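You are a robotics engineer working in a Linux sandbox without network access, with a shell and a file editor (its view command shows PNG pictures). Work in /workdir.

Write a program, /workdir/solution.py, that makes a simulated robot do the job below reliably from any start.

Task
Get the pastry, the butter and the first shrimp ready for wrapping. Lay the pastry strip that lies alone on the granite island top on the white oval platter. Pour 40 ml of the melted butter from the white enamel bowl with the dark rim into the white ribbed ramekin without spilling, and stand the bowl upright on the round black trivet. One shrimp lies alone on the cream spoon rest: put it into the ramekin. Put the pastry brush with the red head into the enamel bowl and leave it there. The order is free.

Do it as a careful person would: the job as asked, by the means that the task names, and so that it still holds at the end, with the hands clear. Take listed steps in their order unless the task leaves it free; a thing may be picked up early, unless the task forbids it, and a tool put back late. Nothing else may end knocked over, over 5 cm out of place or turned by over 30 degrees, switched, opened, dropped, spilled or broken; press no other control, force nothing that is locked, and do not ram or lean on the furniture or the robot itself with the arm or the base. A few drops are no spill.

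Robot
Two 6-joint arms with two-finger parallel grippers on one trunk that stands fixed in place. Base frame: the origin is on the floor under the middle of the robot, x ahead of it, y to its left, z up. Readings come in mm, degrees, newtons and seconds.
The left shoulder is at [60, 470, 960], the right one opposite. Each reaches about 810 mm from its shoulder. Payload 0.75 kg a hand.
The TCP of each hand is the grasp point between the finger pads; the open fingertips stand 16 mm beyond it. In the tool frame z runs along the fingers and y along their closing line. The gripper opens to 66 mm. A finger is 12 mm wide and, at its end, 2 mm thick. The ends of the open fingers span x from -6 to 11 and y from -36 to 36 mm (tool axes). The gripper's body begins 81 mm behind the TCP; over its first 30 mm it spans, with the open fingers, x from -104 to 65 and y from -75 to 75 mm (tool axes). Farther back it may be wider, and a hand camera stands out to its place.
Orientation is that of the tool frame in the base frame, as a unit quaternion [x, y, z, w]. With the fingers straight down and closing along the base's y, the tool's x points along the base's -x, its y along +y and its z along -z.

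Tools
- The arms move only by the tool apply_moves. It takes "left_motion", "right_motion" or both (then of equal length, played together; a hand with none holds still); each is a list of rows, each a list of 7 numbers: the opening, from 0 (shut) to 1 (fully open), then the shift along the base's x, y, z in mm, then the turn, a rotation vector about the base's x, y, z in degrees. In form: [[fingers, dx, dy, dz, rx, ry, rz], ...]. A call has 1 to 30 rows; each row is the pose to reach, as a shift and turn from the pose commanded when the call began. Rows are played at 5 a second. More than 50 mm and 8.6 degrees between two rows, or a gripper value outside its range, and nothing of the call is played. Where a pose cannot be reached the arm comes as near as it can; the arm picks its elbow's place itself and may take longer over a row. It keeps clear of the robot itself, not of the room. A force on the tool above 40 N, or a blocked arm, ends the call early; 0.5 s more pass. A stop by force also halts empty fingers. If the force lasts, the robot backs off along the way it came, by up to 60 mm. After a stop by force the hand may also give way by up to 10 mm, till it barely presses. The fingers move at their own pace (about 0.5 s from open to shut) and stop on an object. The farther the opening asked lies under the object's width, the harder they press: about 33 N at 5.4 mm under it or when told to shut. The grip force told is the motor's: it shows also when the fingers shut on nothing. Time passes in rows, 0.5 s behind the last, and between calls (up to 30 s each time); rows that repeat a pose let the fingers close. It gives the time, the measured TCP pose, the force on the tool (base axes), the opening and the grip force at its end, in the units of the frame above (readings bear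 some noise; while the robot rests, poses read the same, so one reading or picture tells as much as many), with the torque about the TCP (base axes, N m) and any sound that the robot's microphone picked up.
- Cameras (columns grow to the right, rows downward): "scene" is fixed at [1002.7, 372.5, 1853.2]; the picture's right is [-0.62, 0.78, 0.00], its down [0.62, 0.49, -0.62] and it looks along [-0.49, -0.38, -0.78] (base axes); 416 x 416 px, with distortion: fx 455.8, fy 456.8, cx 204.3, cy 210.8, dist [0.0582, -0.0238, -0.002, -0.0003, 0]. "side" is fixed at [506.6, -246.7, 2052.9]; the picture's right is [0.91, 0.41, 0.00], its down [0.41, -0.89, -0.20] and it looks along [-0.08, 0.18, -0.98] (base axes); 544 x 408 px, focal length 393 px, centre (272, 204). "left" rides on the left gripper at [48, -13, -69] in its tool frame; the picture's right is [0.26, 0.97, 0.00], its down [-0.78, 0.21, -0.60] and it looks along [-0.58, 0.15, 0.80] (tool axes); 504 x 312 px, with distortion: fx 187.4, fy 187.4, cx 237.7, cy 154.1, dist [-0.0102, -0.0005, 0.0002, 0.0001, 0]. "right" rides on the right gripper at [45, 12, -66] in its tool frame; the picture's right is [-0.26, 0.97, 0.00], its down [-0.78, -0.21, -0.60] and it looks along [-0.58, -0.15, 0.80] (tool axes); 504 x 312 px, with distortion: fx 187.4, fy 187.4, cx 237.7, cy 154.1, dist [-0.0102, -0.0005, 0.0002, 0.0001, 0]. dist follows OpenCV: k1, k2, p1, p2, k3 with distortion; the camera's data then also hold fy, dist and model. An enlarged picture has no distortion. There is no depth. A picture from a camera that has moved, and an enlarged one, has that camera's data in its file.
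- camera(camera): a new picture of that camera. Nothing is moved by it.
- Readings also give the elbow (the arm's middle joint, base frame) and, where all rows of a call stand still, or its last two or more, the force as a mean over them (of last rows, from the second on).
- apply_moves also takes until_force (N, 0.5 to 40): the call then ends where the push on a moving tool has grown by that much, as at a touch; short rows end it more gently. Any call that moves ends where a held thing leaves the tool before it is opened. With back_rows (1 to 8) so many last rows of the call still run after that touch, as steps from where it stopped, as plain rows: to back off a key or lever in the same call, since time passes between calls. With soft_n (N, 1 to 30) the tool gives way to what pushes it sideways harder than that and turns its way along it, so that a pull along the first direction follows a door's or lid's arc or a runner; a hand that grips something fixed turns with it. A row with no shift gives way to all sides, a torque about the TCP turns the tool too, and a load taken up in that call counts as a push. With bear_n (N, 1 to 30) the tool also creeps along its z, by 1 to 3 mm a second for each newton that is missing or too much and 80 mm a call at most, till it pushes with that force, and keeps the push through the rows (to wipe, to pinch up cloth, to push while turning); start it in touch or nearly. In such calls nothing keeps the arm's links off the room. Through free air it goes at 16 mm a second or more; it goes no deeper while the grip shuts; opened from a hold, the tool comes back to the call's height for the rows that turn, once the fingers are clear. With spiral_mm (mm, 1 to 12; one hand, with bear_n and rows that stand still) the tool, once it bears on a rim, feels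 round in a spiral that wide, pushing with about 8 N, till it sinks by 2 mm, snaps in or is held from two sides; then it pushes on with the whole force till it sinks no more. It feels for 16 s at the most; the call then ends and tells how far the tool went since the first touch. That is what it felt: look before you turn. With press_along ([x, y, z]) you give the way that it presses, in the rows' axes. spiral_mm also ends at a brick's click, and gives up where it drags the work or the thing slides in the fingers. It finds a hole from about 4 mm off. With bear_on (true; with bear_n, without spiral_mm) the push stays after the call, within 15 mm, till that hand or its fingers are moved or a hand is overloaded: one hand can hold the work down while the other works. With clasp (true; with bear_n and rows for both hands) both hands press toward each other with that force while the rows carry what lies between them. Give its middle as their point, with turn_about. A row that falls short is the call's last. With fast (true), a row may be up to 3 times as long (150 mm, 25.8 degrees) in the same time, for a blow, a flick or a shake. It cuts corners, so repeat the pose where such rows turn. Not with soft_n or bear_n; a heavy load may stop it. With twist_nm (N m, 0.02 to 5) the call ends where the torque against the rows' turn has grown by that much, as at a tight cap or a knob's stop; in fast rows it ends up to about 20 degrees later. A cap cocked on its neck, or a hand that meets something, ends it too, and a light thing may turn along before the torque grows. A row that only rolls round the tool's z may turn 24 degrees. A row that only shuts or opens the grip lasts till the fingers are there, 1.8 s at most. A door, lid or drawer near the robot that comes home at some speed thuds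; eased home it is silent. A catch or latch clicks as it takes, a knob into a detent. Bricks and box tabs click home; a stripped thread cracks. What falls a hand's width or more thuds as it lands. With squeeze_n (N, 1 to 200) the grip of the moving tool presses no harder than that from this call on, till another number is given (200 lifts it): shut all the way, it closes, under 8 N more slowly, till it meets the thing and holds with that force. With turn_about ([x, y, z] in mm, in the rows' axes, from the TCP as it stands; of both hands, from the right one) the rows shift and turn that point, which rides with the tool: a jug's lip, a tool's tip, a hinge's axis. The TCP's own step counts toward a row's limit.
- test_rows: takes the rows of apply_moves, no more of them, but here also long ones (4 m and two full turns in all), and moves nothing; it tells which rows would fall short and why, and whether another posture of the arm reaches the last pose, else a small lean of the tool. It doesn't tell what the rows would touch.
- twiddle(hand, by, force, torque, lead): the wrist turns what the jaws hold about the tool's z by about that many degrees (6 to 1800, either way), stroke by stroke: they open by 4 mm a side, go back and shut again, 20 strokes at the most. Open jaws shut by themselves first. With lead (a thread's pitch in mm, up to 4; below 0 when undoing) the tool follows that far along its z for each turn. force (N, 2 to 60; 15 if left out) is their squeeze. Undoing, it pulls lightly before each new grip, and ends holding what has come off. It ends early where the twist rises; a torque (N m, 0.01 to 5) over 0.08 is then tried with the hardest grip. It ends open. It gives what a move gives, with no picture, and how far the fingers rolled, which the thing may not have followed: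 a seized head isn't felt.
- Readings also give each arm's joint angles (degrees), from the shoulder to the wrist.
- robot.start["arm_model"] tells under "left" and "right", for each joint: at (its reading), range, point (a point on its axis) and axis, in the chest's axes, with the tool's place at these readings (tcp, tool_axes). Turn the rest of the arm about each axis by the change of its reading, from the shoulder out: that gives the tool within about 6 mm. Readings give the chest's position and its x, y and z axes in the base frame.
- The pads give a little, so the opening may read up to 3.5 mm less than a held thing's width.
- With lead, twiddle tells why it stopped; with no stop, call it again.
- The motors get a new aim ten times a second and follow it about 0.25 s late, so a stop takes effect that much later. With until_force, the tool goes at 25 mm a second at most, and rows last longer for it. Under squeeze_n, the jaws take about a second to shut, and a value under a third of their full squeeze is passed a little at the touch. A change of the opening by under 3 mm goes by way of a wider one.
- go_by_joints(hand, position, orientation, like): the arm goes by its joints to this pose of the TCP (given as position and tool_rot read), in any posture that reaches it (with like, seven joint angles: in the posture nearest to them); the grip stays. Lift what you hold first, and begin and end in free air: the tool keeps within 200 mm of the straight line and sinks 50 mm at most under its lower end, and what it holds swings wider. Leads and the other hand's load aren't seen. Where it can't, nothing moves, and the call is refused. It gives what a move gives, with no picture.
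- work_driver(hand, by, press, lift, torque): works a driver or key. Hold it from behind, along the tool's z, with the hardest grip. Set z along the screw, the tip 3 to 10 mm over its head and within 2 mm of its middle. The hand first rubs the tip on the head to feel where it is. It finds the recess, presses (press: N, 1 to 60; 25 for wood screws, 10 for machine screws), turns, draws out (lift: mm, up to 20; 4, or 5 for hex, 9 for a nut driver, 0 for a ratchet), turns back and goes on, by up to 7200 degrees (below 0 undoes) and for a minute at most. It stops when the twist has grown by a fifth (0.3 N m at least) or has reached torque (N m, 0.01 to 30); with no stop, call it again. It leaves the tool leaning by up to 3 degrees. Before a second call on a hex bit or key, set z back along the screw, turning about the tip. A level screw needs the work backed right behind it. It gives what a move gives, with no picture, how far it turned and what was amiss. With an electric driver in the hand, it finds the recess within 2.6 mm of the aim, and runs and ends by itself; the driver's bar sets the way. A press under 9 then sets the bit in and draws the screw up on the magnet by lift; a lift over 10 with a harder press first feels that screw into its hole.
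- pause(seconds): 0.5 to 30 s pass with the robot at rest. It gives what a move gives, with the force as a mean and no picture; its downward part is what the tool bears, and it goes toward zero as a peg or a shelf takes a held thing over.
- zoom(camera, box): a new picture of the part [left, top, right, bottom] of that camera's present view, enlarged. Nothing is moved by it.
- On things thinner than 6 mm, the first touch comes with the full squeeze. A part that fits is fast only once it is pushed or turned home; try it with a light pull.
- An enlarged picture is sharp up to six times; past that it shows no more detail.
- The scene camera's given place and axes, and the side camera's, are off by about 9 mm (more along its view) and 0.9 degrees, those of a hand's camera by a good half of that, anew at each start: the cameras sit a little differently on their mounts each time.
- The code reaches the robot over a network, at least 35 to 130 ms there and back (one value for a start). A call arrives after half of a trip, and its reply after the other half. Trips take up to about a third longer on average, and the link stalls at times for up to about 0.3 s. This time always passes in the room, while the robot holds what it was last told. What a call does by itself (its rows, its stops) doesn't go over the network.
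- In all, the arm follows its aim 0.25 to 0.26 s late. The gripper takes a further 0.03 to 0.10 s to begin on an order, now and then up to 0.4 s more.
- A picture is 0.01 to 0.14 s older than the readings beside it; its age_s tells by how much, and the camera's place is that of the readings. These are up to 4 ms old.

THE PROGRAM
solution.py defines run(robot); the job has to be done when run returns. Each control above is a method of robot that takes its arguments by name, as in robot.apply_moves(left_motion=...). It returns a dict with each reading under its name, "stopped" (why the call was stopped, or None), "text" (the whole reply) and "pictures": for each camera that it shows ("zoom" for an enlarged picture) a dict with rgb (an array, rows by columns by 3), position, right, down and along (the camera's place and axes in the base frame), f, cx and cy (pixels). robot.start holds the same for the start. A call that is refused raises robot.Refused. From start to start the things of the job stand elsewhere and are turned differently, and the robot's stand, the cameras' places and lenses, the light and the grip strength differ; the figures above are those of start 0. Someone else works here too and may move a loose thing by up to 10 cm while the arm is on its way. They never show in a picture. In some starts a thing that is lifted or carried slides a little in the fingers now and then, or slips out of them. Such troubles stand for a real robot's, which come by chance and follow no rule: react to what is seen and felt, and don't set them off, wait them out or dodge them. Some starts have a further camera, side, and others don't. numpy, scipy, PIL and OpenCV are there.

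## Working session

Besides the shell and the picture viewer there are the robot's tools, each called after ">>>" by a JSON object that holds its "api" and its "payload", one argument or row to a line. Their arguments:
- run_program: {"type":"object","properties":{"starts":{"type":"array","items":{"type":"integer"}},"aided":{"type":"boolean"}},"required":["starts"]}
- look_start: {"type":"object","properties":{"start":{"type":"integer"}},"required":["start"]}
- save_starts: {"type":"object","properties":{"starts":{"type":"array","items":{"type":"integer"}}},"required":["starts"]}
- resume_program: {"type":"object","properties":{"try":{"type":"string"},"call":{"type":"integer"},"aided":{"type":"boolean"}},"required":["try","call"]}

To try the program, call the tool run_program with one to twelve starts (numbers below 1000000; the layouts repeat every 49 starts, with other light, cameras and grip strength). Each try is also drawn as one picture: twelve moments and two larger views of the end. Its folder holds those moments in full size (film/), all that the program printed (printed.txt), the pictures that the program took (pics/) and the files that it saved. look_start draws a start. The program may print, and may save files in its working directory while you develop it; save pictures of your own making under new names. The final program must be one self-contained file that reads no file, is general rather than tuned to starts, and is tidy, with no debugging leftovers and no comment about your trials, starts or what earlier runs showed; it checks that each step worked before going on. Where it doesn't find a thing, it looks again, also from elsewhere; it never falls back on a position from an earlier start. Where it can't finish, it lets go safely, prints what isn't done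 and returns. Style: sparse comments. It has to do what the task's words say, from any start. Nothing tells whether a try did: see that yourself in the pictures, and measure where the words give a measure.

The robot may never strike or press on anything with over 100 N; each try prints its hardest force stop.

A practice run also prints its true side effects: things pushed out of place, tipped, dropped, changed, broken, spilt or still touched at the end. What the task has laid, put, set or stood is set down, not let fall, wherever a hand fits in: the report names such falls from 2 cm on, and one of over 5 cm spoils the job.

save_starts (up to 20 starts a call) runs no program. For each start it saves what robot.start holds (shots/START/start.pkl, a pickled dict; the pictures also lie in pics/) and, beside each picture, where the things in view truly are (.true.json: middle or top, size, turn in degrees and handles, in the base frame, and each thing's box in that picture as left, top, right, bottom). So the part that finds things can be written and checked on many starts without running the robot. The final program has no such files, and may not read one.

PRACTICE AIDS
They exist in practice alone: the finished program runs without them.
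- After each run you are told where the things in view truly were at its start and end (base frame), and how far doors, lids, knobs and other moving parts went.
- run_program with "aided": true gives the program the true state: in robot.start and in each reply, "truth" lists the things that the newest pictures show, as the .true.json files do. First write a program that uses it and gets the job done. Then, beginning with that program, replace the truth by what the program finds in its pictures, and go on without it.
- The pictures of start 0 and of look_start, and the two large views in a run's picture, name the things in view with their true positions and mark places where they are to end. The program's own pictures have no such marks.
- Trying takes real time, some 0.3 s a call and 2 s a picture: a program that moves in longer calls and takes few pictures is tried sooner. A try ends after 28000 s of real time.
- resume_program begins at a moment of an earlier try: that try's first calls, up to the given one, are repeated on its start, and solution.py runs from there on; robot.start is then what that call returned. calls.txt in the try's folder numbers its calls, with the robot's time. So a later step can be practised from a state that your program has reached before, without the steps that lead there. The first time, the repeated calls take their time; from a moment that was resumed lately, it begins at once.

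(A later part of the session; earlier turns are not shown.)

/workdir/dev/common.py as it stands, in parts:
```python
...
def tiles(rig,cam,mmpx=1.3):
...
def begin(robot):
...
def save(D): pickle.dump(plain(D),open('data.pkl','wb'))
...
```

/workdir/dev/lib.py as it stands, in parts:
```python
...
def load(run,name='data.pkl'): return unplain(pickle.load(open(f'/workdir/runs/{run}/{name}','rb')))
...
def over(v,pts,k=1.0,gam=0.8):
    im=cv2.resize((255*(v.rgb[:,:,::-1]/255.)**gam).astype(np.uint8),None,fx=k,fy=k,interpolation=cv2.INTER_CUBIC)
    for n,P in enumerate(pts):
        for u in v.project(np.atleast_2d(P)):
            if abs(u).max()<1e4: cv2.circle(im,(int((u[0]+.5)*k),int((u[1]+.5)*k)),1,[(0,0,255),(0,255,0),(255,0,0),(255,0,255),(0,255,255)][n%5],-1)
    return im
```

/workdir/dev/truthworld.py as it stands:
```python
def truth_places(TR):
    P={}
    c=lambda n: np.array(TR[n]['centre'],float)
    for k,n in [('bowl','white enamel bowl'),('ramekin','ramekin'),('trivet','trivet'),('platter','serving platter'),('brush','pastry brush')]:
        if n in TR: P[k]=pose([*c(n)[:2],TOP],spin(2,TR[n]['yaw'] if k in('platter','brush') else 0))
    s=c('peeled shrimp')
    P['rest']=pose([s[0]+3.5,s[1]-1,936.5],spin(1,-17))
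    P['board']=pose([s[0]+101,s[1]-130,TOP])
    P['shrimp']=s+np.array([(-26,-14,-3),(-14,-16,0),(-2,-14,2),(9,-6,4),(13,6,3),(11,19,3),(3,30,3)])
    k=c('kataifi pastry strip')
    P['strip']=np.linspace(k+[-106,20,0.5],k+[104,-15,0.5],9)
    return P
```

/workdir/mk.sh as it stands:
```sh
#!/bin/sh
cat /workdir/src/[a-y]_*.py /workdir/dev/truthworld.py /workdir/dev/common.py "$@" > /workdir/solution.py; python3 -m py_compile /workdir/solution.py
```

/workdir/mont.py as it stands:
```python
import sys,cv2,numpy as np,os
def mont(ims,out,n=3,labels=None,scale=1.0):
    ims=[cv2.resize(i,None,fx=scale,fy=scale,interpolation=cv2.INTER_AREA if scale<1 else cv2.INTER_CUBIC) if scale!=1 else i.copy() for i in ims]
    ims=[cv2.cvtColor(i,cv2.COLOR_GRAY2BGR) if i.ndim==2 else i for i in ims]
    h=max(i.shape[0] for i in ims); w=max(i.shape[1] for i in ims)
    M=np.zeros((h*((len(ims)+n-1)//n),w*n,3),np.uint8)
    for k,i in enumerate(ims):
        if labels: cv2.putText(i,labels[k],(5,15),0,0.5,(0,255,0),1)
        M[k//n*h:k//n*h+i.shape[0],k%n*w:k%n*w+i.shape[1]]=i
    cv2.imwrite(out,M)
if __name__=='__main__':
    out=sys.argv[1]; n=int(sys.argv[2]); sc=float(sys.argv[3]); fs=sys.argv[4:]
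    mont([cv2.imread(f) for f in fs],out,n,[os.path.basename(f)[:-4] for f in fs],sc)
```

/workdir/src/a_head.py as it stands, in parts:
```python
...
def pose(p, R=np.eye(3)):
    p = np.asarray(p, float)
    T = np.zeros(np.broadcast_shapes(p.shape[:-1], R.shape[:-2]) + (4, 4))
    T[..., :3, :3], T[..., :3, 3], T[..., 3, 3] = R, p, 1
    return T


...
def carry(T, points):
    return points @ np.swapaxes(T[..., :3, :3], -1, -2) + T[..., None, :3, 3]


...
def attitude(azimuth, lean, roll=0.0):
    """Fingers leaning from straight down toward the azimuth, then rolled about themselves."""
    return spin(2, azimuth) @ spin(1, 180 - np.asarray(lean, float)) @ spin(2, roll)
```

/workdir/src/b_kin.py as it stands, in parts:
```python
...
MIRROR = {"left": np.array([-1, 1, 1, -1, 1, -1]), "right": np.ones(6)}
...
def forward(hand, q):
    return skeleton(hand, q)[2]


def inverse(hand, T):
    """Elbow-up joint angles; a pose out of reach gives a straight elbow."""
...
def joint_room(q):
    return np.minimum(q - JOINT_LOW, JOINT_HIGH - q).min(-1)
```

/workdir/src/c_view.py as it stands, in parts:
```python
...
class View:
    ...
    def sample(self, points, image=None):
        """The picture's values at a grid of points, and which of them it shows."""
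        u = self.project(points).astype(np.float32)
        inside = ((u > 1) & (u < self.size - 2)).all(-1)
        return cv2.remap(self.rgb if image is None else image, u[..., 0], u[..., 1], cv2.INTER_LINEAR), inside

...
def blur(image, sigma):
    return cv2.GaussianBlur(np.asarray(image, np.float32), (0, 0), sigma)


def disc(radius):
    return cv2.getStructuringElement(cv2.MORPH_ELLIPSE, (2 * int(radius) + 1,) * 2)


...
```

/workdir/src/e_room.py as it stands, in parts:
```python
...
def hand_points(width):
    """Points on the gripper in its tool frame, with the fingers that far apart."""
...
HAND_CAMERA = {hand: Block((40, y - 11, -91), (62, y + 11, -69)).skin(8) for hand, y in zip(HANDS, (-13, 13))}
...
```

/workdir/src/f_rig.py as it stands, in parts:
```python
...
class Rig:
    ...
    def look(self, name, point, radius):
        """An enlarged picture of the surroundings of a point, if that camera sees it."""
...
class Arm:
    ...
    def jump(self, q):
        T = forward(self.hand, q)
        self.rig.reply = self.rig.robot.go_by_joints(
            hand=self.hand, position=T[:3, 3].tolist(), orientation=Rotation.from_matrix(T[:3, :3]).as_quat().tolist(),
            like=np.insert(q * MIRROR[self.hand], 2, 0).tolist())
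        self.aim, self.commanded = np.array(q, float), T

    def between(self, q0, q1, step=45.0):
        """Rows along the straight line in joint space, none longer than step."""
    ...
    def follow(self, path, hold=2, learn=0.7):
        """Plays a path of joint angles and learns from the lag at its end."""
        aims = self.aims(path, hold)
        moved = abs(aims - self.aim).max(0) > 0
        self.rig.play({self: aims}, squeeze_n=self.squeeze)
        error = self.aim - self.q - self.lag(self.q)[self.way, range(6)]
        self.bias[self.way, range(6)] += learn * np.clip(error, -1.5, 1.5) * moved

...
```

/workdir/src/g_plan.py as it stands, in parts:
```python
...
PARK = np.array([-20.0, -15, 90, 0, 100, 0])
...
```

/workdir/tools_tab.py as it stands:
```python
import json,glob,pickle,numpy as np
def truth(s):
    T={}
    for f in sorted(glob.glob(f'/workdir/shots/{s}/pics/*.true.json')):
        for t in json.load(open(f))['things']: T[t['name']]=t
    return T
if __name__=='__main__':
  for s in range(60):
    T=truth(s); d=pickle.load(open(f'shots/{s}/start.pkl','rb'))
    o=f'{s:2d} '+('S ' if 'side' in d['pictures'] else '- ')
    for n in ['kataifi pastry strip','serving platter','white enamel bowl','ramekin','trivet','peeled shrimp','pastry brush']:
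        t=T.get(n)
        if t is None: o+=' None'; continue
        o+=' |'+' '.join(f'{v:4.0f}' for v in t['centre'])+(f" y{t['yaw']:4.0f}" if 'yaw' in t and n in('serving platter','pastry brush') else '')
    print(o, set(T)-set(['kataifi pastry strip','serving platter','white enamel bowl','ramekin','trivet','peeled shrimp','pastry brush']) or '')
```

View /tmp/a.png

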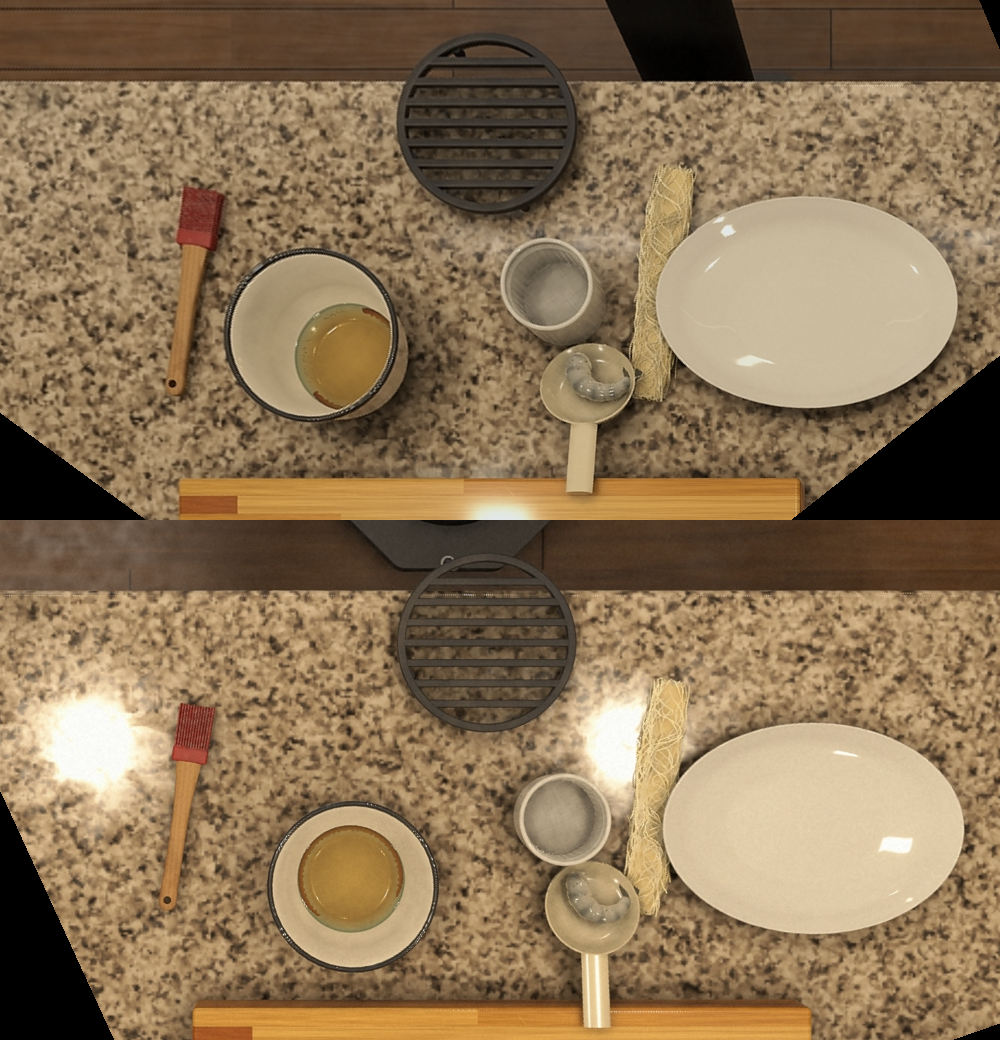

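```bash
cd /workdir/dev && cat > v6.py <<'E'
from lib import *
D=load('010_start8')
print(D['views'].keys())
ims=[]
def toolat(D,tag):
    for v in D['views'][tag]:
        if v.q is not None:
            return v.name, forward(v.name,v.q+D['cal'][1][v.name])
for run,tag,w in [('010_start8','shrimp at',30),('010_start8','brush at',44),('010_start8','strip at',50)]:
    D=load(run); h,T=toolat(D,tag)
    for v in D['views'][tag]:
        if v.q is None:
            P=hand_points(w)
            ims.append(over(v,[carry(T,P[:110]),carry(T,HAND_CAMERA[h])],k=520/v.size[0],gam=0.55))
mont(ims,'/tmp/a.png',3)
E
python3 v6.py; grep -n "shrimp\|right" ../runs/010_start8/printed.txt | cut -c1-230
```

```text
dict_keys(['strip at', 'drag', 'lift25', 'lift60', 'lift110', 'over', 'down60', 'down30', 'down10', 'laid', 'shrimp at', 'shrimp shut', 'shrimp up', 'put', 'put2', 'brush at', 'brush up', 'brush in', 'brush let', 'end'])
1:{'left': 7, 'right': 7} 23.9
19:(np.float64(2.6704280816178048), 'right', 3, 1, np.float64(0.5), np.float64(16.24630707475569), np.float64(0.5688888888888889), array([[ -0.2 ,  -0.87,   0.46, 636.21],
23:shrimp pre t=107.1 err [ 0.82 -0.7   0.64] [-0.16 -0.18  0.06] e [-0.17 -0.74 -0.47  0.08 -0.15  0.33] w 30.1 F [-17.6, -9.8, -2.4] q [ 32.  50.  41.  30.  38. -50.]
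24:shrimp False t=111.3 err [ 2.14 -1.88 12.67] [ 1.36 -0.2  -1.12] e [-0.07  0.12 -0.22 -0.15 -0.05 -0.54] w 29.8 F [-24.8, -14.6, 1.6] q [ 32.  52.  41.  31.  38. -49.]
25:shrimp at [{'name': 'peeled shrimp', 'centre': [634.0, -17.0, 932.0], 'corners': [[654.0, -3.0, 938.0], [633.0, 17.0, 932.0], [606.0, -34.0, 922.0], [627.0, -41.0, 933.0]], 'top_z': 943.0}]
27:shrimp shut [{'name': 'peeled shrimp', 'centre': [636.0, -20.0, 934.0], 'corners': [[656.0, -4.0, 937.0], [642.0, 18.0, 935.0], [608.0, -39.0, 929.0], [631.0, -45.0, 932.0]], 'top_z': 943.0}]
29:shrimp up [{'name': 'peeled shrimp', 'centre': [634.0, -19.0, 932.0], 'corners': [[652.0, -3.0, 939.0], [630.0, 16.0, 934.0], [607.0, -38.0, 922.0], [628.0, -43.0, 932.0]], 'top_z': 943.0}]
33:put [{'name': 'peeled shrimp', 'centre': [634.0, -19.0, 932.0], 'corners': [[652.0, -3.0, 939.0], [630.0, 16.0, 934.0], [607.0, -38.0, 922.0], [628.0, -43.0, 932.0]], 'top_z': 943.0}]
34:put2 [{'name': 'peeled shrimp', 'centre': [634.0, -19.0, 932.0], 'corners': [[652.0, -3.0, 939.0], [630.0, 16.0, 934.0], [607.0, -38.0, 922.0], [628.0, -43.0, 932.0]], 'top_z': 943.0}]
```

View /tmp/a.png

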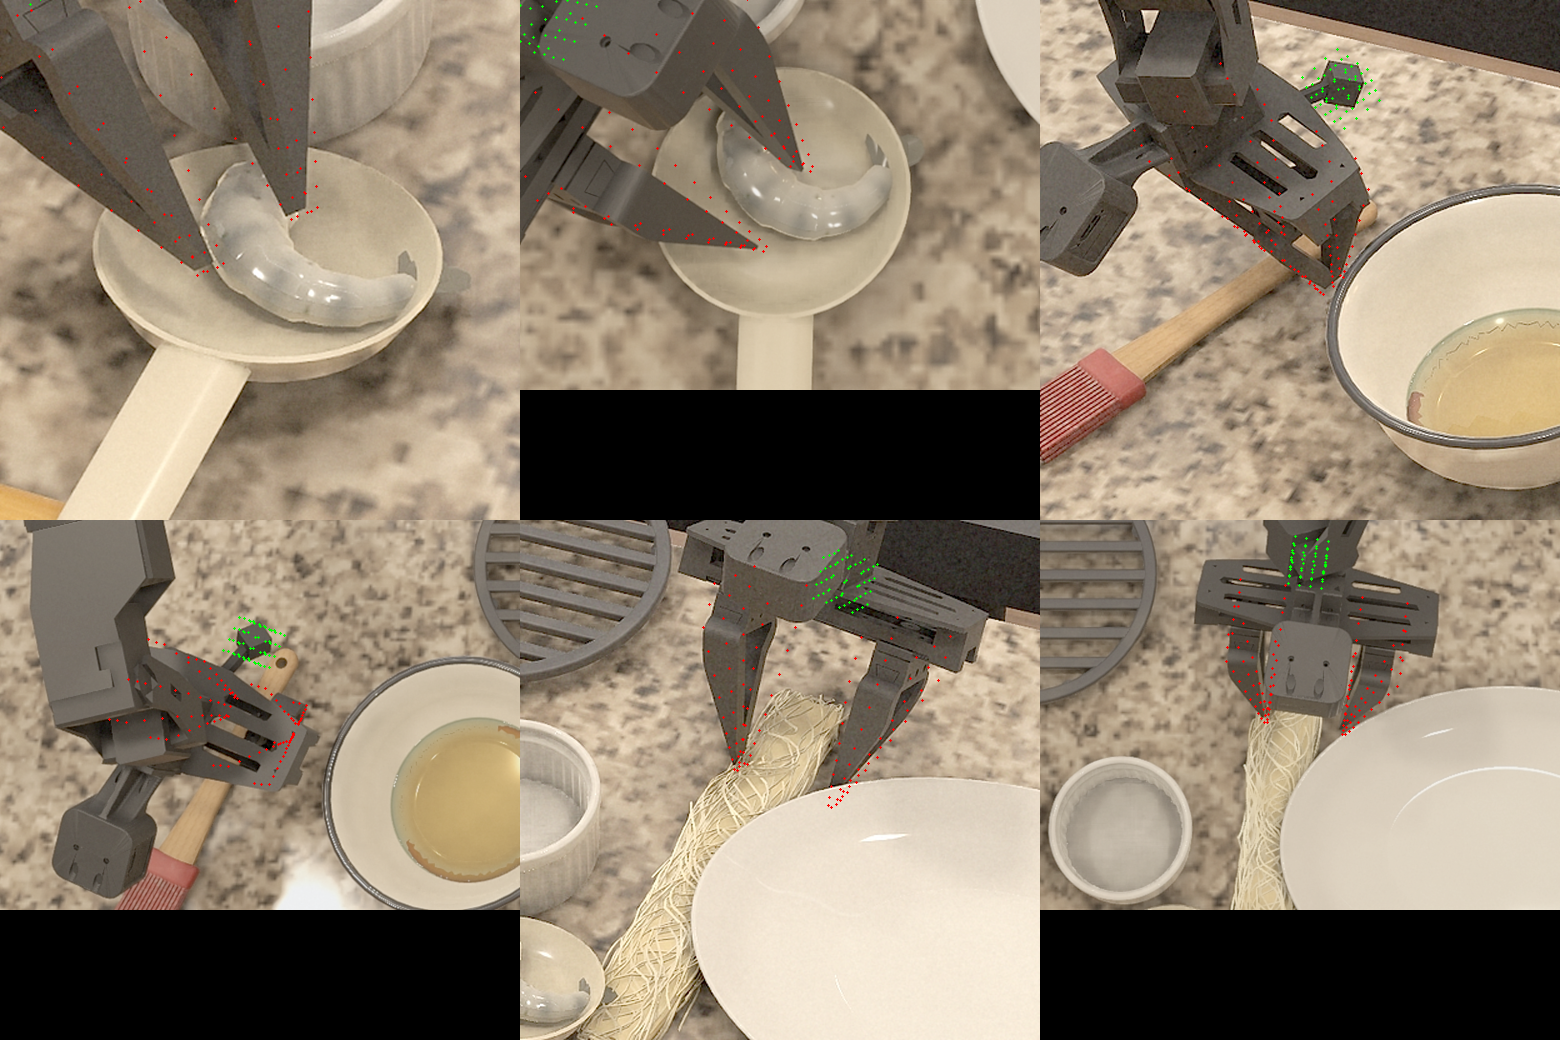

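```bash
cd /workdir && cat > dev/x4.py <<'E'
def run(robot):
    rig,D,P=begin(robot)
    try:
        for h,a in rig.arms.items(): a.jump(PARK*MIRROR[h])
        D['fixed2']={c:tiles(rig,c) for c in rig.fixed}
        for tag,pt,r in [('shrimp',P['shrimp'][3],70),('ramekin',P['ramekin'][:3,3]+[0,0,30],60),('bowl',P['bowl'][:3,3]+[0,0,50],100)]:
            D['views'][tag]=[v for v in (rig.look(c,pt,r) for c in rig.fixed) if v]
        if 'side' in rig.fixed and abs(P['ramekin'][0,3]-500)<2:
            R=rig.arms['right']; D['carve']=[]
            for w,lean,az,roll in [(66,0,40,0),(66,0,40,60),(66,0,40,120),(66,45,40,120),(66,85,40,135),(66,85,40,90),(66,85,40,45),(66,85,40,0),(30,85,40,0),(30,85,40,-45),(30,85,40,-90),(30,60,-10,-90),(30,60,-10,-45),(30,60,-10,0),(30,60,-10,50),(30,50,100,50),(30,50,100,0),(30,50,100,-60)]:
                Rm=attitude(az,lean,roll); T=pose(np.array([560,-150,1190])+100*Rm[:,2],Rm)
                q=inverse('right',T)
                if joint_room(q)<0: print('skip',lean,az,roll,q); continue
                R.opening=w/66; R.follow(R.between(R.q,q),hold=3)
                vs=[rig.look(c,T[:3,3]-100*Rm[:,2],190) for c in rig.fixed]
                D['carve'].append(dict(w=R.width,q=R.q,T=R.tool,views=vs))
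    finally: save(D)
E
./mk.sh dev/x4.py && cd dev && python3 fake.py 1
```

```text
0 22.400000000000002
skip 0 40 0 [ 32.62  49.7   11.23   0.   119.07  -7.38]
skip 0 40 60 [ 32.62  49.7   11.23   0.   119.07  52.62]
skip 0 40 120 [ 32.62  49.7   11.23   0.   119.07 112.62]
skip 85 40 135 [31.14 28.39 61.02 57.61 10.47 77.04]
skip 85 40 90 [31.14 28.39 61.02 57.61 10.47 32.04]
skip 85 40 45 [ 31.14  28.39  61.02  57.61  10.47 -12.96]
skip 85 40 0 [ 31.14  28.39  61.02  57.61  10.47 -57.96]
skip 85 40 0 [ 31.14  28.39  61.02  57.61  10.47 -57.96]
skip 85 40 -45 [  31.14   28.39   61.02   57.61   10.47 -102.96]
skip 85 40 -90 [  31.14   28.39   61.02   57.61   10.47 -147.96]
skip 50 100 50 [25.48 51.41 11.23 48.   96.54 -9.49]
skip 50 100 0 [ 25.48  51.41  11.23  48.    96.54 -59.49]
skip 50 100 -60 [  25.48   51.41   11.23   48.     96.54 -119.49]
44.0 58
```

```bash
cd /workdir && python3 tools_tab.py | cut -c1-175 | head -49 | awk '{print}' | sed 's/  */ /g'
```

```text
 0 S | 578 101 919 | 610 250 928 y -90 | 661 -208 953 | 600 0 937 | 425 -72 923 | 684 33 932 | 589 -378 920 y 171 
 1 S | 478 101 919 | 510 250 928 y -90 | 490 -150 953 | 500 0 937 | 330 -29 923 | 584 33 932 | 527 -294 920 y-165 {'lemon', 'cream spoon rest'}
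 2 S | 478 51 919 | 510 200 928 y -90 | 521 -212 953 | 500 -50 937 | 342 -155 923 | 584 -17 932 | 505 -445 920 y 39 {'cream spoon rest'}
 3 S | 528 51 919 | 560 200 928 y -90 | 540 -200 953 | 550 -50 937 | 381 -108 923 | 634 -17 932 | 577 -420 920 y-125 
 4 S | 478 1 919 | 510 150 928 y -90 | 490 -250 953 | 500 -100 937 | 335 -256 923 | 584 -67 932 | 402 -455 920 y-175 {'cream spoon rest'}
 5 S | 528 101 919 | 560 250 928 y -90 | 540 -150 953 | 550 0 937 | 380 -6 923 | 634 33 932 | 639 -382 920 y 97 
 6 S | 578 51 919 | 610 200 928 y -90 | 590 -200 953 | 600 -50 937 | 425 -122 923 | 684 -17 932 | 599 -441 920 y-156 
 7 S | 528 51 919 | 560 200 928 y -90 | 540 -200 953 | 550 -50 937 | 375 -122 923 | 634 -17 932 | 588 -397 920 y -86 
 8 S | 528 51 919 | 560 200 928 y -90 | 540 -200 953 | 550 -50 937 | 375 -122 923 | 634 -17 932 | 535 -376 920 y -23 
 9 S | 478 101 919 | 510 250 928 y -90 | 490 -150 953 | 500 0 937 | 328 -110 923 | 584 33 932 | 512 -385 920 y 141 {'cream spoon rest'}
10 S | 528 51 919 | 560 200 928 y -90 | 540 -200 953 | 550 -50 937 | 385 -158 923 | 634 -17 932 | 663 -389 920 y 95 
11 S | 528 1 919 | 560 150 928 y -90 | 597 -296 953 | 550 -100 937 | 391 -213 923 | 634 -67 932 | 552 -502 920 y 49 
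12 S | 528 51 919 | 560 200 928 y -90 | 540 -200 953 | 550 -50 937 | 383 -91 923 | 634 -17 932 | 631 -405 920 y 105 
13 S | 478 51 919 | 510 200 928 y -90 | 557 -206 953 | 500 -50 937 | 356 -162 923 | 584 -17 932 | 556 -385 920 y-177 {'cream spoon rest'}
14 S | 528 1 919 | 560 150 928 y -90 | 633 -257 953 | 550 -100 937 | 375 -172 923 | 634 -67 932 | 520 -506 920 y 44 
15 S | 528 51 919 | 560 200 928 y -90 | 556 -204 953 | 550 -50 937 | 384 -174 923 | 634 -17 932 | 580 -437 920 y-109 
16 S | 528 1 919 | 560 150 928 y -90 | 562 -268 953 | 550 -100 937 | 383 -154 923 | 634 -67 932 | 590 -426 920 y-174 
17 S | 528 101 919 | 560 250 928 y -90 | 574 -152 953 | 550 0 937 | 383 -84 923 | 634 33 932 | 448 -380 920 y-142 
18 S | 478 51 919 | 510 200 928 y -90 | 490 -200 953 | 500 -50 937 | 334 -151 923 | 584 -17 932 | 371 -341 920 y 178 {'cream spoon rest'}
19 S | 478 101 919 | 510 250 928 y -90 | 490 -150 953 | 500 0 937 | 325 -72 923 | 584 33 932 | 466 -420 920 y 48 {'cream spoon rest'}
20 S | 578 101 919 | 610 250 928 y -90 | 623 -143 953 | 600 0 937 | 429 -102 923 | 684 33 932 | 479 -301 920 y 18 
21 S | 528 101 919 | 560 250 928 y -90 | 540 -150 953 | 550 0 937 | 382 -53 923 | 634 33 932 | 564 -362 920 y 59 
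22 S | 528 51 919 | 560 200 928 y -90 | 613 -199 953 | 550 -50 937 | 381 -179 923 | 634 -17 932 | 623 -451 920 y 55 
23 S | 528 101 919 | 560 250 928 y -90 | 540 -150 953 | 550 0 937 | 386 -44 923 | 634 33 932 | 599 -349 920 y-160 
24 S | 428 51 919 | 460 200 928 y -90 | 527 -209 953 | 450 -50 937 | 295 -159 923 | 534 -17 932 | 494 -457 920 y -68 {'cream spoon rest'}
25 S | 578 51 919 | 610 200 928 y -90 | 638 -202 953 | 600 -50 937 | 440 -277 923 | 684 -17 932 | 660 -344 920 y 0 
26 S | 478 101 919 | 510 250 928 y -90 | 542 -151 953 | 500 0 937 | 339 -134 923 | 584 33 932 | 597 -357 920 y 118 {'cream spoon rest'}
27 S | 478 101 919 | 510 250 928 y -90 | 520 -153 953 | 500 0 937 | 325 -72 923 | 584 33 932 | 535 -307 920 y -11 {'cream spoon rest'}
28 S | 528 51 919 | 560 200 928 y -90 | 627 -217 953 | 550 -50 937 | 379 -147 923 | 634 -17 932 | 464 -418 920 y 168 
29 S | 478 51 919 | 510 200 928 y -90 | 490 -200 953 | 500 -50 937 | 325 -122 923 | 584 -17 932 | 535 -375 920 y 37 {'cream spoon rest'}
30 S | 478 1 919 | 510 150 928 y -90 | 552 -304 953 | 500 -100 937 | 334 -143 923 | 584 -67 932 | 472 -522 920 y 138 {'cream spoon rest'}
31 S | 528 101 919 | 560 250 928 y -90 | 586 -164 953 | 550 0 937 | 379 -65 923 | 634 33 932 | 523 -394 920 y-108 
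32 S | 478 51 919 | 510 200 928 y -90 | 490 -200 953 | 500 -50 937 | 336 -114 923 | 584 -17 932 | 362 -387 920 y-130 {'cream spoon rest'}
33 S | 578 51 919 | 610 200 928 y -90 | 649 -233 953 | 600 -50 937 | 434 -114 923 | 684 -17 932 | 507 -444 920 y 27 
34 S | 528 51 919 | 560 200 928 y -90 | 583 -216 953 | 550 -50 937 | 378 -231 923 | 634 -17 932 | 480 -390 920 y 177 
35 S | 578 51 919 | 610 200 928 y -90 | 590 -200 953 | 600 -50 937 | 425 -122 923 | 684 -17 932 | 558 -349 920 y 0 
36 S | 478 51 919 | 510 200 928 y -90 | 534 -193 953 | 500 -50 937 | 325 -122 923 | 584 -17 932 | 409 -334 920 y -13 {'cream spoon rest'}
37 S | 528 1 919 | 560 150 928 y -90 | 540 -250 953 | 550 -100 937 | 382 -231 923 | 634 -67 932 | 540 -437 920 y-158 
38 S | 528 51 919 | 560 200 928 y -90 | 540 -200 953 | 550 -50 937 | 384 -157 923 | 634 -17 932 | 668 -404 920 y 94 
39 S | 478 51 919 | 510 200 928 y -90 | 564 -222 953 | 500 -50 937 | 332 -106 923 | 584 -17 932 | 560 -408 920 y 136 {'cream spoon rest'}
40 S | 478 101 919 | 510 250 928 y -90 | 490 -150 953 | 500 0 937 | 325 -72 923 | 584 33 932 | 595 -384 920 y 66 {'cream spoon rest'}
41 S | 528 51 919 | 560 200 928 y -90 | 540 -200 953 | 550 -50 937 | 375 -122 923 | 634 -17 932 | 643 -407 920 y -85 
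42 S | 478 51 919 | 510 200 928 y -90 | 526 -227 953 | 500 -50 937 | 325 -122 923 | 584 -17 932 | 454 -432 920 y-120 {'cream spoon rest'}
43 S | 528 51 919 | 560 200 928 y -90 | 540 -200 953 | 550 -50 937 | 375 -122 923 | 634 -17 932 | 603 -403 920 y 58 
44 S | 528 1 919 | 560 150 928 y -90 | 554 -297 953 | 550 -100 937 | 382 -273 923 | 634 -67 932 | 594 -492 920 y -37 
45 S | 578 51 919 | 610 200 928 y -90 | 615 -237 953 | 600 -50 937 | 431 -92 923 | 684 -17 932 | 620 -456 920 y 137 
46 S | 528 51 919 | 560 200 928 y -90 | 540 -200 953 | 550 -50 937 | 375 -122 923 | 634 -17 932 | 499 -416 920 y 89 
47 S | 478 51 919 | 510 200 928 y -90 | 584 -197 953 | 500 -50 937 | 325 -122 923 | 584 -17 932 | 356 -293 920 y 10 {'cream spoon rest'}
48 S | 528 101 919 | 560 250 928 y -90 | 598 -171 953 | 550 0 937 | 390 -159 923 | 634 33 932 | 572 -393 920 y -44 
```

```bash
cd /workdir && python3 - <<'E'
s=open('dev/x4.py').read()
s=s.replace("np.array([560,-150,1190])","np.array([520,-230,1170])").replace("(66,85,40,135),(66,85,40,90),(66,85,40,45),(66,85,40,0),(30,85,40,0),(30,85,40,-45),(30,85,40,-90)","(66,78,65,135),(66,78,65,90),(66,78,65,45),(66,78,65,0),(30,78,65,-15),(30,78,65,-45),(30,78,65,-90),(30,50,40,-90)").replace("(30,50,100,50),(30,50,100,0),(30,50,100,-60)","(30,30,40,50),(30,60,110,50),(30,60,110,0),(30,60,110,-60)")
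open('dev/x4.py','w').write(s)
E
./mk.sh dev/x4.py && cd dev && python3 fake.py 1
```

```text
0 22.400000000000002
skip 78 65 -90 [  19.88   17.6    79.51   80.11   44.72 -178.01]
75.6 100
```

>>> {"api": "run_program", "payload": {
  "starts": [100,102,104,109,112,118,122,129,131,138,140,145],
  "aided": true
}}

```text
start 100: the program ran to its end; ended at 88 s after 104 calls; force stops 0; side effects: none; picture: runs/011_start100/film.png
truly, at the start (base frame, mm): kataifi pastry strip middle [478.0, 51.0, 919.0]; serving platter middle [510.0, 200.0, 928.0], turned -90.0 degrees; white enamel bowl middle [521.0, -212.0, 953.0], turned -2.0 degrees; ramekin middle [500.0, -50.0, 937.0], turned -90.0 degrees; trivet middle [342.0, -155.0, 923.0], turned 163.0 degrees; peeled shrimp middle [584.0, -17.0, 932.0]; pastry brush middle [505.0, -445.0, 920.0], turned 39.0 degrees
truly, at the end (base frame, mm): kataifi pastry strip middle [478.0, 51.0, 919.0]; serving platter middle [510.0, 200.0, 928.0], turned -90.0 degrees; white enamel bowl middle [521.0, -212.0, 953.0], turned -2.0 degrees; ramekin middle [500.0, -50.0, 937.0], turned -90.0 degrees; trivet middle [342.0, -155.0, 923.0], turned 163.0 degrees; peeled shrimp middle [584.0, -17.0, 932.0]; pastry brush middle [505.0, -445.0, 920.0], turned 39.0 degrees; cream spoon rest middle [624.0, -18.0, 941.0], turned -90.0 degrees
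{'left': 7, 'right': 7} 22.4
skip 78 65 -90 [  19.88   17.6    79.51   80.11   44.72 -178.01]

start 102: the program ran to its end; ended at 88 s after 104 calls; force stops 0; side effects: none; picture: runs/011_start102/film.png
truly, at the start (base frame, mm): kataifi pastry strip middle [478.0, 1.0, 919.0]; serving platter middle [510.0, 150.0, 928.0], turned -90.0 degrees; white enamel bowl middle [490.0, -250.0, 953.0], turned -90.0 degrees; ramekin middle [500.0, -100.0, 937.0], turned -90.0 degrees; trivet middle [335.0, -256.0, 923.0], turned 77.0 degrees; peeled shrimp middle [584.0, -67.0, 932.0]; pastry brush middle [402.0, -455.0, 920.0], turned -175.0 degrees; cream spoon rest middle [624.0, -68.0, 941.0], turned -90.0 degrees
truly, at the end (base frame, mm): kataifi pastry strip middle [478.0, 1.0, 919.0]; serving platter middle [510.0, 150.0, 928.0], turned -90.0 degrees; white enamel bowl middle [490.0, -250.0, 953.0], turned -90.0 degrees; ramekin middle [500.0, -100.0, 937.0], turned -90.0 degrees; trivet middle [335.0, -256.0, 923.0], turned 77.0 degrees; peeled shrimp middle [584.0, -67.0, 932.0]; pastry brush middle [402.0, -455.0, 920.0], turned -175.0 degrees; cream spoon rest middle [624.0, -68.0, 941.0], turned -90.0 degrees
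{'left': 7, 'right': 7} 22.9
skip 78 65 -90 [  19.88   17.6    79.51   80.11   44.72 -178.01]

start 104: the program ran to its end; ended at 37 s after 47 calls; force stops 0; side effects: none; picture: runs/011_start104/film.png
truly, at the start (base frame, mm): kataifi pastry strip middle [578.0, 51.0, 919.0]; serving platter middle [610.0, 200.0, 928.0], turned -90.0 degrees; white enamel bowl middle [590.0, -200.0, 953.0], turned -90.0 degrees; ramekin middle [600.0, -50.0, 937.0], turned -90.0 degrees; trivet middle [425.0, -122.0, 923.0], turned -90.0 degrees; peeled shrimp middle [684.0, -17.0, 932.0]; pastry brush middle [599.0, -441.0, 920.0], turned -156.0 degrees
truly, at the end (base frame, mm): kataifi pastry strip middle [578.0, 51.0, 919.0]; serving platter middle [610.0, 200.0, 928.0], turned -90.0 degrees; white enamel bowl middle [590.0, -200.0, 953.0], turned -90.0 degrees; ramekin middle [600.0, -50.0, 937.0], turned -90.0 degrees; trivet middle [425.0, -122.0, 923.0], turned -90.0 degrees; peeled shrimp middle [684.0, -17.0, 932.0]; pastry brush middle [599.0, -441.0, 920.0], turned -156.0 degrees
{'left': 7, 'right': 7} 22.4

start 109: the program ran to its end; ended at 37 s after 47 calls; force stops 0; side effects: none; picture: runs/011_start109/film.png
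truly, at the start (base frame, mm): kataifi pastry strip middle [528.0, 1.0, 919.0]; serving platter middle [560.0, 150.0, 928.0], turned -90.0 degrees; white enamel bowl middle [597.0, -296.0, 953.0], turned -82.0 degrees; ramekin middle [550.0, -100.0, 937.0], turned -90.0 degrees; trivet middle [391.0, -213.0, 923.0], turned -167.0 degrees; peeled shrimp middle [634.0, -67.0, 932.0]; pastry brush middle [552.0, -502.0, 920.0], turned 49.0 degrees
truly, at the end (base frame, mm): kataifi pastry strip middle [528.0, 1.0, 919.0]; serving platter middle [560.0, 150.0, 928.0], turned -90.0 degrees; white enamel bowl middle [597.0, -296.0, 953.0], turned -82.0 degrees; ramekin middle [550.0, -100.0, 937.0], turned -90.0 degrees; trivet middle [391.0, -213.0, 923.0], turned -167.0 degrees; peeled shrimp middle [634.0, -67.0, 932.0]; pastry brush middle [552.0, -502.0, 920.0], turned 49.0 degrees
{'left': 7, 'right': 7} 22.9

start 112: the program ran to its end; ended at 37 s after 49 calls; force stops 0; side effects: none; picture: runs/011_start112/film.png
truly, at the start (base frame, mm): kataifi pastry strip middle [528.0, 1.0, 919.0]; serving platter middle [560.0, 150.0, 928.0], turned -90.0 degrees; white enamel bowl middle [633.0, -257.0, 953.0], turned -179.0 degrees; ramekin middle [550.0, -100.0, 937.0], turned -90.0 degrees; trivet middle [375.0, -172.0, 923.0], turned -90.0 degrees; peeled shrimp middle [634.0, -67.0, 932.0]; pastry brush middle [520.0, -506.0, 920.0], turned 44.0 degrees
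truly, at the end (base frame, mm): kataifi pastry strip middle [528.0, 1.0, 919.0]; serving platter middle [560.0, 150.0, 928.0], turned -90.0 degrees; white enamel bowl middle [633.0, -257.0, 953.0], turned -179.0 degrees; ramekin middle [550.0, -100.0, 937.0], turned -90.0 degrees; trivet middle [375.0, -172.0, 923.0], turned -90.0 degrees; peeled shrimp middle [634.0, -67.0, 932.0]; pastry brush middle [520.0, -506.0, 920.0], turned 44.0 degrees
{'left': 6, 'right': 7} 23.1

start 118: the program ran to its end; ended at 37 s after 43 calls; force stops 0; side effects: none; picture: runs/011_start118/film.png
truly, at the start (base frame, mm): kataifi pastry strip middle [578.0, 101.0, 919.0]; serving platter middle [610.0, 250.0, 928.0], turned -90.0 degrees; white enamel bowl middle [623.0, -143.0, 953.0], turned 175.0 degrees; ramekin middle [600.0, 0.0, 937.0], turned -90.0 degrees; trivet middle [429.0, -102.0, 923.0], turned 89.0 degrees; peeled shrimp middle [684.0, 33.0, 932.0]; pastry brush middle [479.0, -301.0, 920.0], turned 18.0 degrees
truly, at the end (base frame, mm): kataifi pastry strip middle [578.0, 101.0, 919.0]; serving platter middle [610.0, 250.0, 928.0], turned -90.0 degrees; white enamel bowl middle [623.0, -143.0, 953.0], turned 175.0 degrees; ramekin middle [600.0, 0.0, 937.0], turned -90.0 degrees; trivet middle [429.0, -102.0, 923.0], turned 89.0 degrees; peeled shrimp middle [684.0, 33.0, 932.0]; pastry brush middle [479.0, -301.0, 920.0], turned 18.0 degrees
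{'left': 7, 'right': 7} 23.2

start 122: the program ran to its end; ended at 40 s after 51 calls; force stops 0; side effects: none; picture: runs/011_start122/film.png
truly, at the start (base frame, mm): kataifi pastry strip middle [428.0, 51.0, 919.0]; serving platter middle [460.0, 200.0, 928.0], turned -90.0 degrees; white enamel bowl middle [527.0, -209.0, 953.0], turned 96.0 degrees; ramekin middle [450.0, -50.0, 937.0], turned -90.0 degrees; trivet middle [295.0, -159.0, 923.0], turned -25.0 degrees; peeled shrimp middle [534.0, -17.0, 932.0]; pastry brush middle [494.0, -457.0, 920.0], turned -68.0 degrees; cream spoon rest middle [574.0, -18.0, 941.0], turned -90.0 degrees
truly, at the end (base frame, mm): kataifi pastry strip middle [428.0, 51.0, 919.0]; serving platter middle [460.0, 200.0, 928.0], turned -90.0 degrees; white enamel bowl middle [527.0, -209.0, 953.0], turned 96.0 degrees; ramekin middle [450.0, -50.0, 937.0], turned -90.0 degrees; trivet middle [295.0, -159.0, 923.0], turned -25.0 degrees; peeled shrimp middle [534.0, -17.0, 932.0]; pastry brush middle [494.0, -457.0, 920.0], turned -68.0 degrees; lemon middle [590.0, -710.0, 942.0], turned -60.0 degrees; garlic bulb middle [580.0, -810.0, 940.0], turned -90.0 degrees
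{'left': 7, 'right': 7} 24.0

start 129: the program ran to its end; ended at 38 s after 47 calls; force stops 0; side effects: none; picture: runs/011_start129/film.png
truly, at the start (base frame, mm): kataifi pastry strip middle [528.0, 101.0, 919.0]; serving platter middle [560.0, 250.0, 928.0], turned -90.0 degrees; white enamel bowl middle [586.0, -164.0, 953.0], turned 80.0 degrees; ramekin middle [550.0, 0.0, 937.0], turned -90.0 degrees; trivet middle [379.0, -65.0, 923.0], turned 92.0 degrees; peeled shrimp middle [634.0, 33.0, 932.0]; pastry brush middle [523.0, -394.0, 920.0], turned -108.0 degrees
truly, at the end (base frame, mm): kataifi pastry strip middle [528.0, 101.0, 919.0]; serving platter middle [560.0, 250.0, 928.0], turned -90.0 degrees; white enamel bowl middle [586.0, -164.0, 953.0], turned 80.0 degrees; ramekin middle [550.0, 0.0, 937.0], turned -90.0 degrees; trivet middle [379.0, -65.0, 923.0], turned 92.0 degrees; peeled shrimp middle [634.0, 33.0, 932.0]; pastry brush middle [523.0, -394.0, 920.0], turned -108.0 degrees; lemon middle [690.0, -660.0, 942.0], turned -60.0 degrees; garlic bulb middle [680.0, -760.0, 940.0], turned -90.0 degrees
{'left': 7, 'right': 7} 23.8

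start 131: the program ran to its end; ended at 40 s after 51 calls; force stops 0; side effects: none; picture: runs/011_start131/film.png
truly, at the start (base frame, mm): kataifi pastry strip middle [578.0, 51.0, 919.0]; serving platter middle [610.0, 200.0, 928.0], turned -90.0 degrees; white enamel bowl middle [649.0, -233.0, 953.0], turned 53.0 degrees; ramekin middle [600.0, -50.0, 937.0], turned -90.0 degrees; trivet middle [434.0, -114.0, 923.0], turned -176.0 degrees; peeled shrimp middle [684.0, -17.0, 932.0]; pastry brush middle [507.0, -444.0, 920.0], turned 27.0 degrees
truly, at the end (base frame, mm): kataifi pastry strip middle [578.0, 51.0, 919.0]; serving platter middle [610.0, 200.0, 928.0], turned -90.0 degrees; white enamel bowl middle [649.0, -233.0, 953.0], turned 53.0 degrees; ramekin middle [600.0, -50.0, 937.0], turned -90.0 degrees; trivet middle [434.0, -114.0, 923.0], turned -176.0 degrees; peeled shrimp middle [684.0, -17.0, 932.0]; pastry brush middle [507.0, -444.0, 920.0], turned 27.0 degrees
{'left': 7, 'right': 7} 24.6

start 138: the program ran to its end; ended at 91 s after 104 calls; force stops 0; side effects: none; picture: runs/011_start138/film.png
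truly, at the start (base frame, mm): kataifi pastry strip middle [478.0, 101.0, 919.0]; serving platter middle [510.0, 250.0, 928.0], turned -90.0 degrees; white enamel bowl middle [490.0, -150.0, 953.0], turned -90.0 degrees; ramekin middle [500.0, 0.0, 937.0], turned -90.0 degrees; trivet middle [325.0, -72.0, 923.0], turned -90.0 degrees; peeled shrimp middle [584.0, 33.0, 932.0]; pastry brush middle [595.0, -384.0, 920.0], turned 66.0 degrees; cream spoon rest middle [624.0, 32.0, 941.0], turned -90.0 degrees
truly, at the end (base frame, mm): kataifi pastry strip middle [478.0, 101.0, 919.0]; serving platter middle [510.0, 250.0, 928.0], turned -90.0 degrees; white enamel bowl middle [490.0, -150.0, 953.0], turned -90.0 degrees; ramekin middle [500.0, 0.0, 937.0], turned -90.0 degrees; trivet middle [325.0, -72.0, 923.0], turned -90.0 degrees; peeled shrimp middle [584.0, 33.0, 932.0]; pastry brush middle [595.0, -384.0, 920.0], turned 66.0 degrees; cream spoon rest middle [624.0, 32.0, 941.0], turned -90.0 degrees
{'left': 6, 'right': 7} 24.6
skip 78 65 -90 [  19.88   17.6    79.51   80.11   44.72 -178.01]

start 140: the program ran to its end; ended at 86 s after 104 calls; force stops 0; side effects: none; picture: runs/011_start140/film.png
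truly, at the start (base frame, mm): kataifi pastry strip middle [478.0, 51.0, 919.0]; serving platter middle [510.0, 200.0, 928.0], turned -90.0 degrees; white enamel bowl middle [526.0, -227.0, 953.0], turned 86.0 degrees; ramekin middle [500.0, -50.0, 937.0], turned -90.0 degrees; trivet middle [325.0, -122.0, 923.0], turned -90.0 degrees; peeled shrimp middle [584.0, -17.0, 932.0]; pastry brush middle [454.0, -432.0, 920.0], turned -120.0 degrees; cream spoon rest middle [624.0, -18.0, 941.0], turned -90.0 degrees
truly, at the end (base frame, mm): kataifi pastry strip middle [478.0, 51.0, 919.0]; serving platter middle [510.0, 200.0, 928.0], turned -90.0 degrees; white enamel bowl middle [526.0, -227.0, 953.0], turned 86.0 degrees; ramekin middle [500.0, -50.0, 937.0], turned -90.0 degrees; trivet middle [325.0, -122.0, 923.0], turned -90.0 degrees; peeled shrimp middle [584.0, -17.0, 932.0]; pastry brush middle [454.0, -432.0, 920.0], turned -120.0 degrees; cream spoon rest middle [624.0, -18.0, 941.0], turned -90.0 degrees
{'left': 7, 'right': 7} 22.4
skip 78 65 -90 [  19.88   17.6    79.51   80.11   44.72 -178.01]

start 145: the program ran to its end; ended at 91 s after 104 calls; force stops 0; side effects: none; picture: runs/011_start145/film.png
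truly, at the start (base frame, mm): kataifi pastry strip middle [478.0, 51.0, 919.0]; serving platter middle [510.0, 200.0, 928.0], turned -90.0 degrees; white enamel bowl middle [584.0, -197.0, 953.0], turned -93.0 degrees; ramekin middle [500.0, -50.0, 937.0], turned -90.0 degrees; trivet middle [325.0, -122.0, 923.0], turned -90.0 degrees; peeled shrimp middle [584.0, -17.0, 932.0]; pastry brush middle [356.0, -293.0, 920.0], turned 10.0 degrees; cream spoon rest middle [624.0, -18.0, 941.0], turned -90.0 degrees
truly, at the end (base frame, mm): kataifi pastry strip middle [478.0, 51.0, 919.0]; serving platter middle [510.0, 200.0, 928.0], turned -90.0 degrees; white enamel bowl middle [584.0, -197.0, 953.0], turned -93.0 degrees; ramekin middle [500.0, -50.0, 937.0], turned -90.0 degrees; trivet middle [325.0, -122.0, 923.0], turned -90.0 degrees; peeled shrimp middle [584.0, -17.0, 932.0]; pastry brush middle [356.0, -293.0, 920.0], turned 10.0 degrees; cream spoon rest middle [624.0, -18.0, 941.0], turned -90.0 degrees
{'left': 6, 'right': 7} 23.6
skip 78 65 -90 [  19.88   17.6    79.51   80.11   44.72 -178.01]
```

```bash
cd /workdir/dev && cat > carve.py <<'E'
from lib import *
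xs=np.arange(-130,100,2.);ys=np.arange(-90,91,2.);zs=np.arange(-260,26,2.)
V=np.stack(np.meshgrid(xs,ys,zs,indexing='ij'),-1).astype(np.float32); sh=V.shape[:3]
votes={66:np.zeros(sh,np.int16),30:np.zeros(sh,np.int16)}; n={66:0,30:0}; dbg=[]
for run in ['011_start100','011_start102','011_start138','011_start140','011_start145']:
    D=load(run)
    for c in D['carve']:
        w=66 if c['w']>50 else 30
        for v in c['views']:
            g=blur(v.rgb.astype(np.float32),1.0); lum=g.mean(2); 
            sat=(g.max(2)-g.min(2))/(g.max(2)+1)
            free=(lum>135)|((sat>0.45)&(lum>50))
            free=cv2.erode(free.astype(np.uint8),disc(1))
            if run=='011_start100' and len(dbg)<12 and v.name=='scene': dbg.append(np.where(free[...,None],v.rgb[:,:,::-1],v.rgb[:,:,::-1]//2+np.uint8([80,0,0])))
            P=(V.reshape(-1,len(zs),3)@c['T'][:3,:3].T+c['T'][:3,3])
            s,ins=v.sample(P,free)
            votes[w]+=((s>0)&ins).reshape(sh); n[w]+=1
print(n); pickle.dump(votes,open('/tmp/votes.pkl','wb')); mont(dbg,'/tmp/a.png',4,scale=0.9)
E
time python3 carve.py
```

```text
{66: 80, 30: 110}
real	0m26.988s
user	0m24.496s
sys	0m3.039s
```

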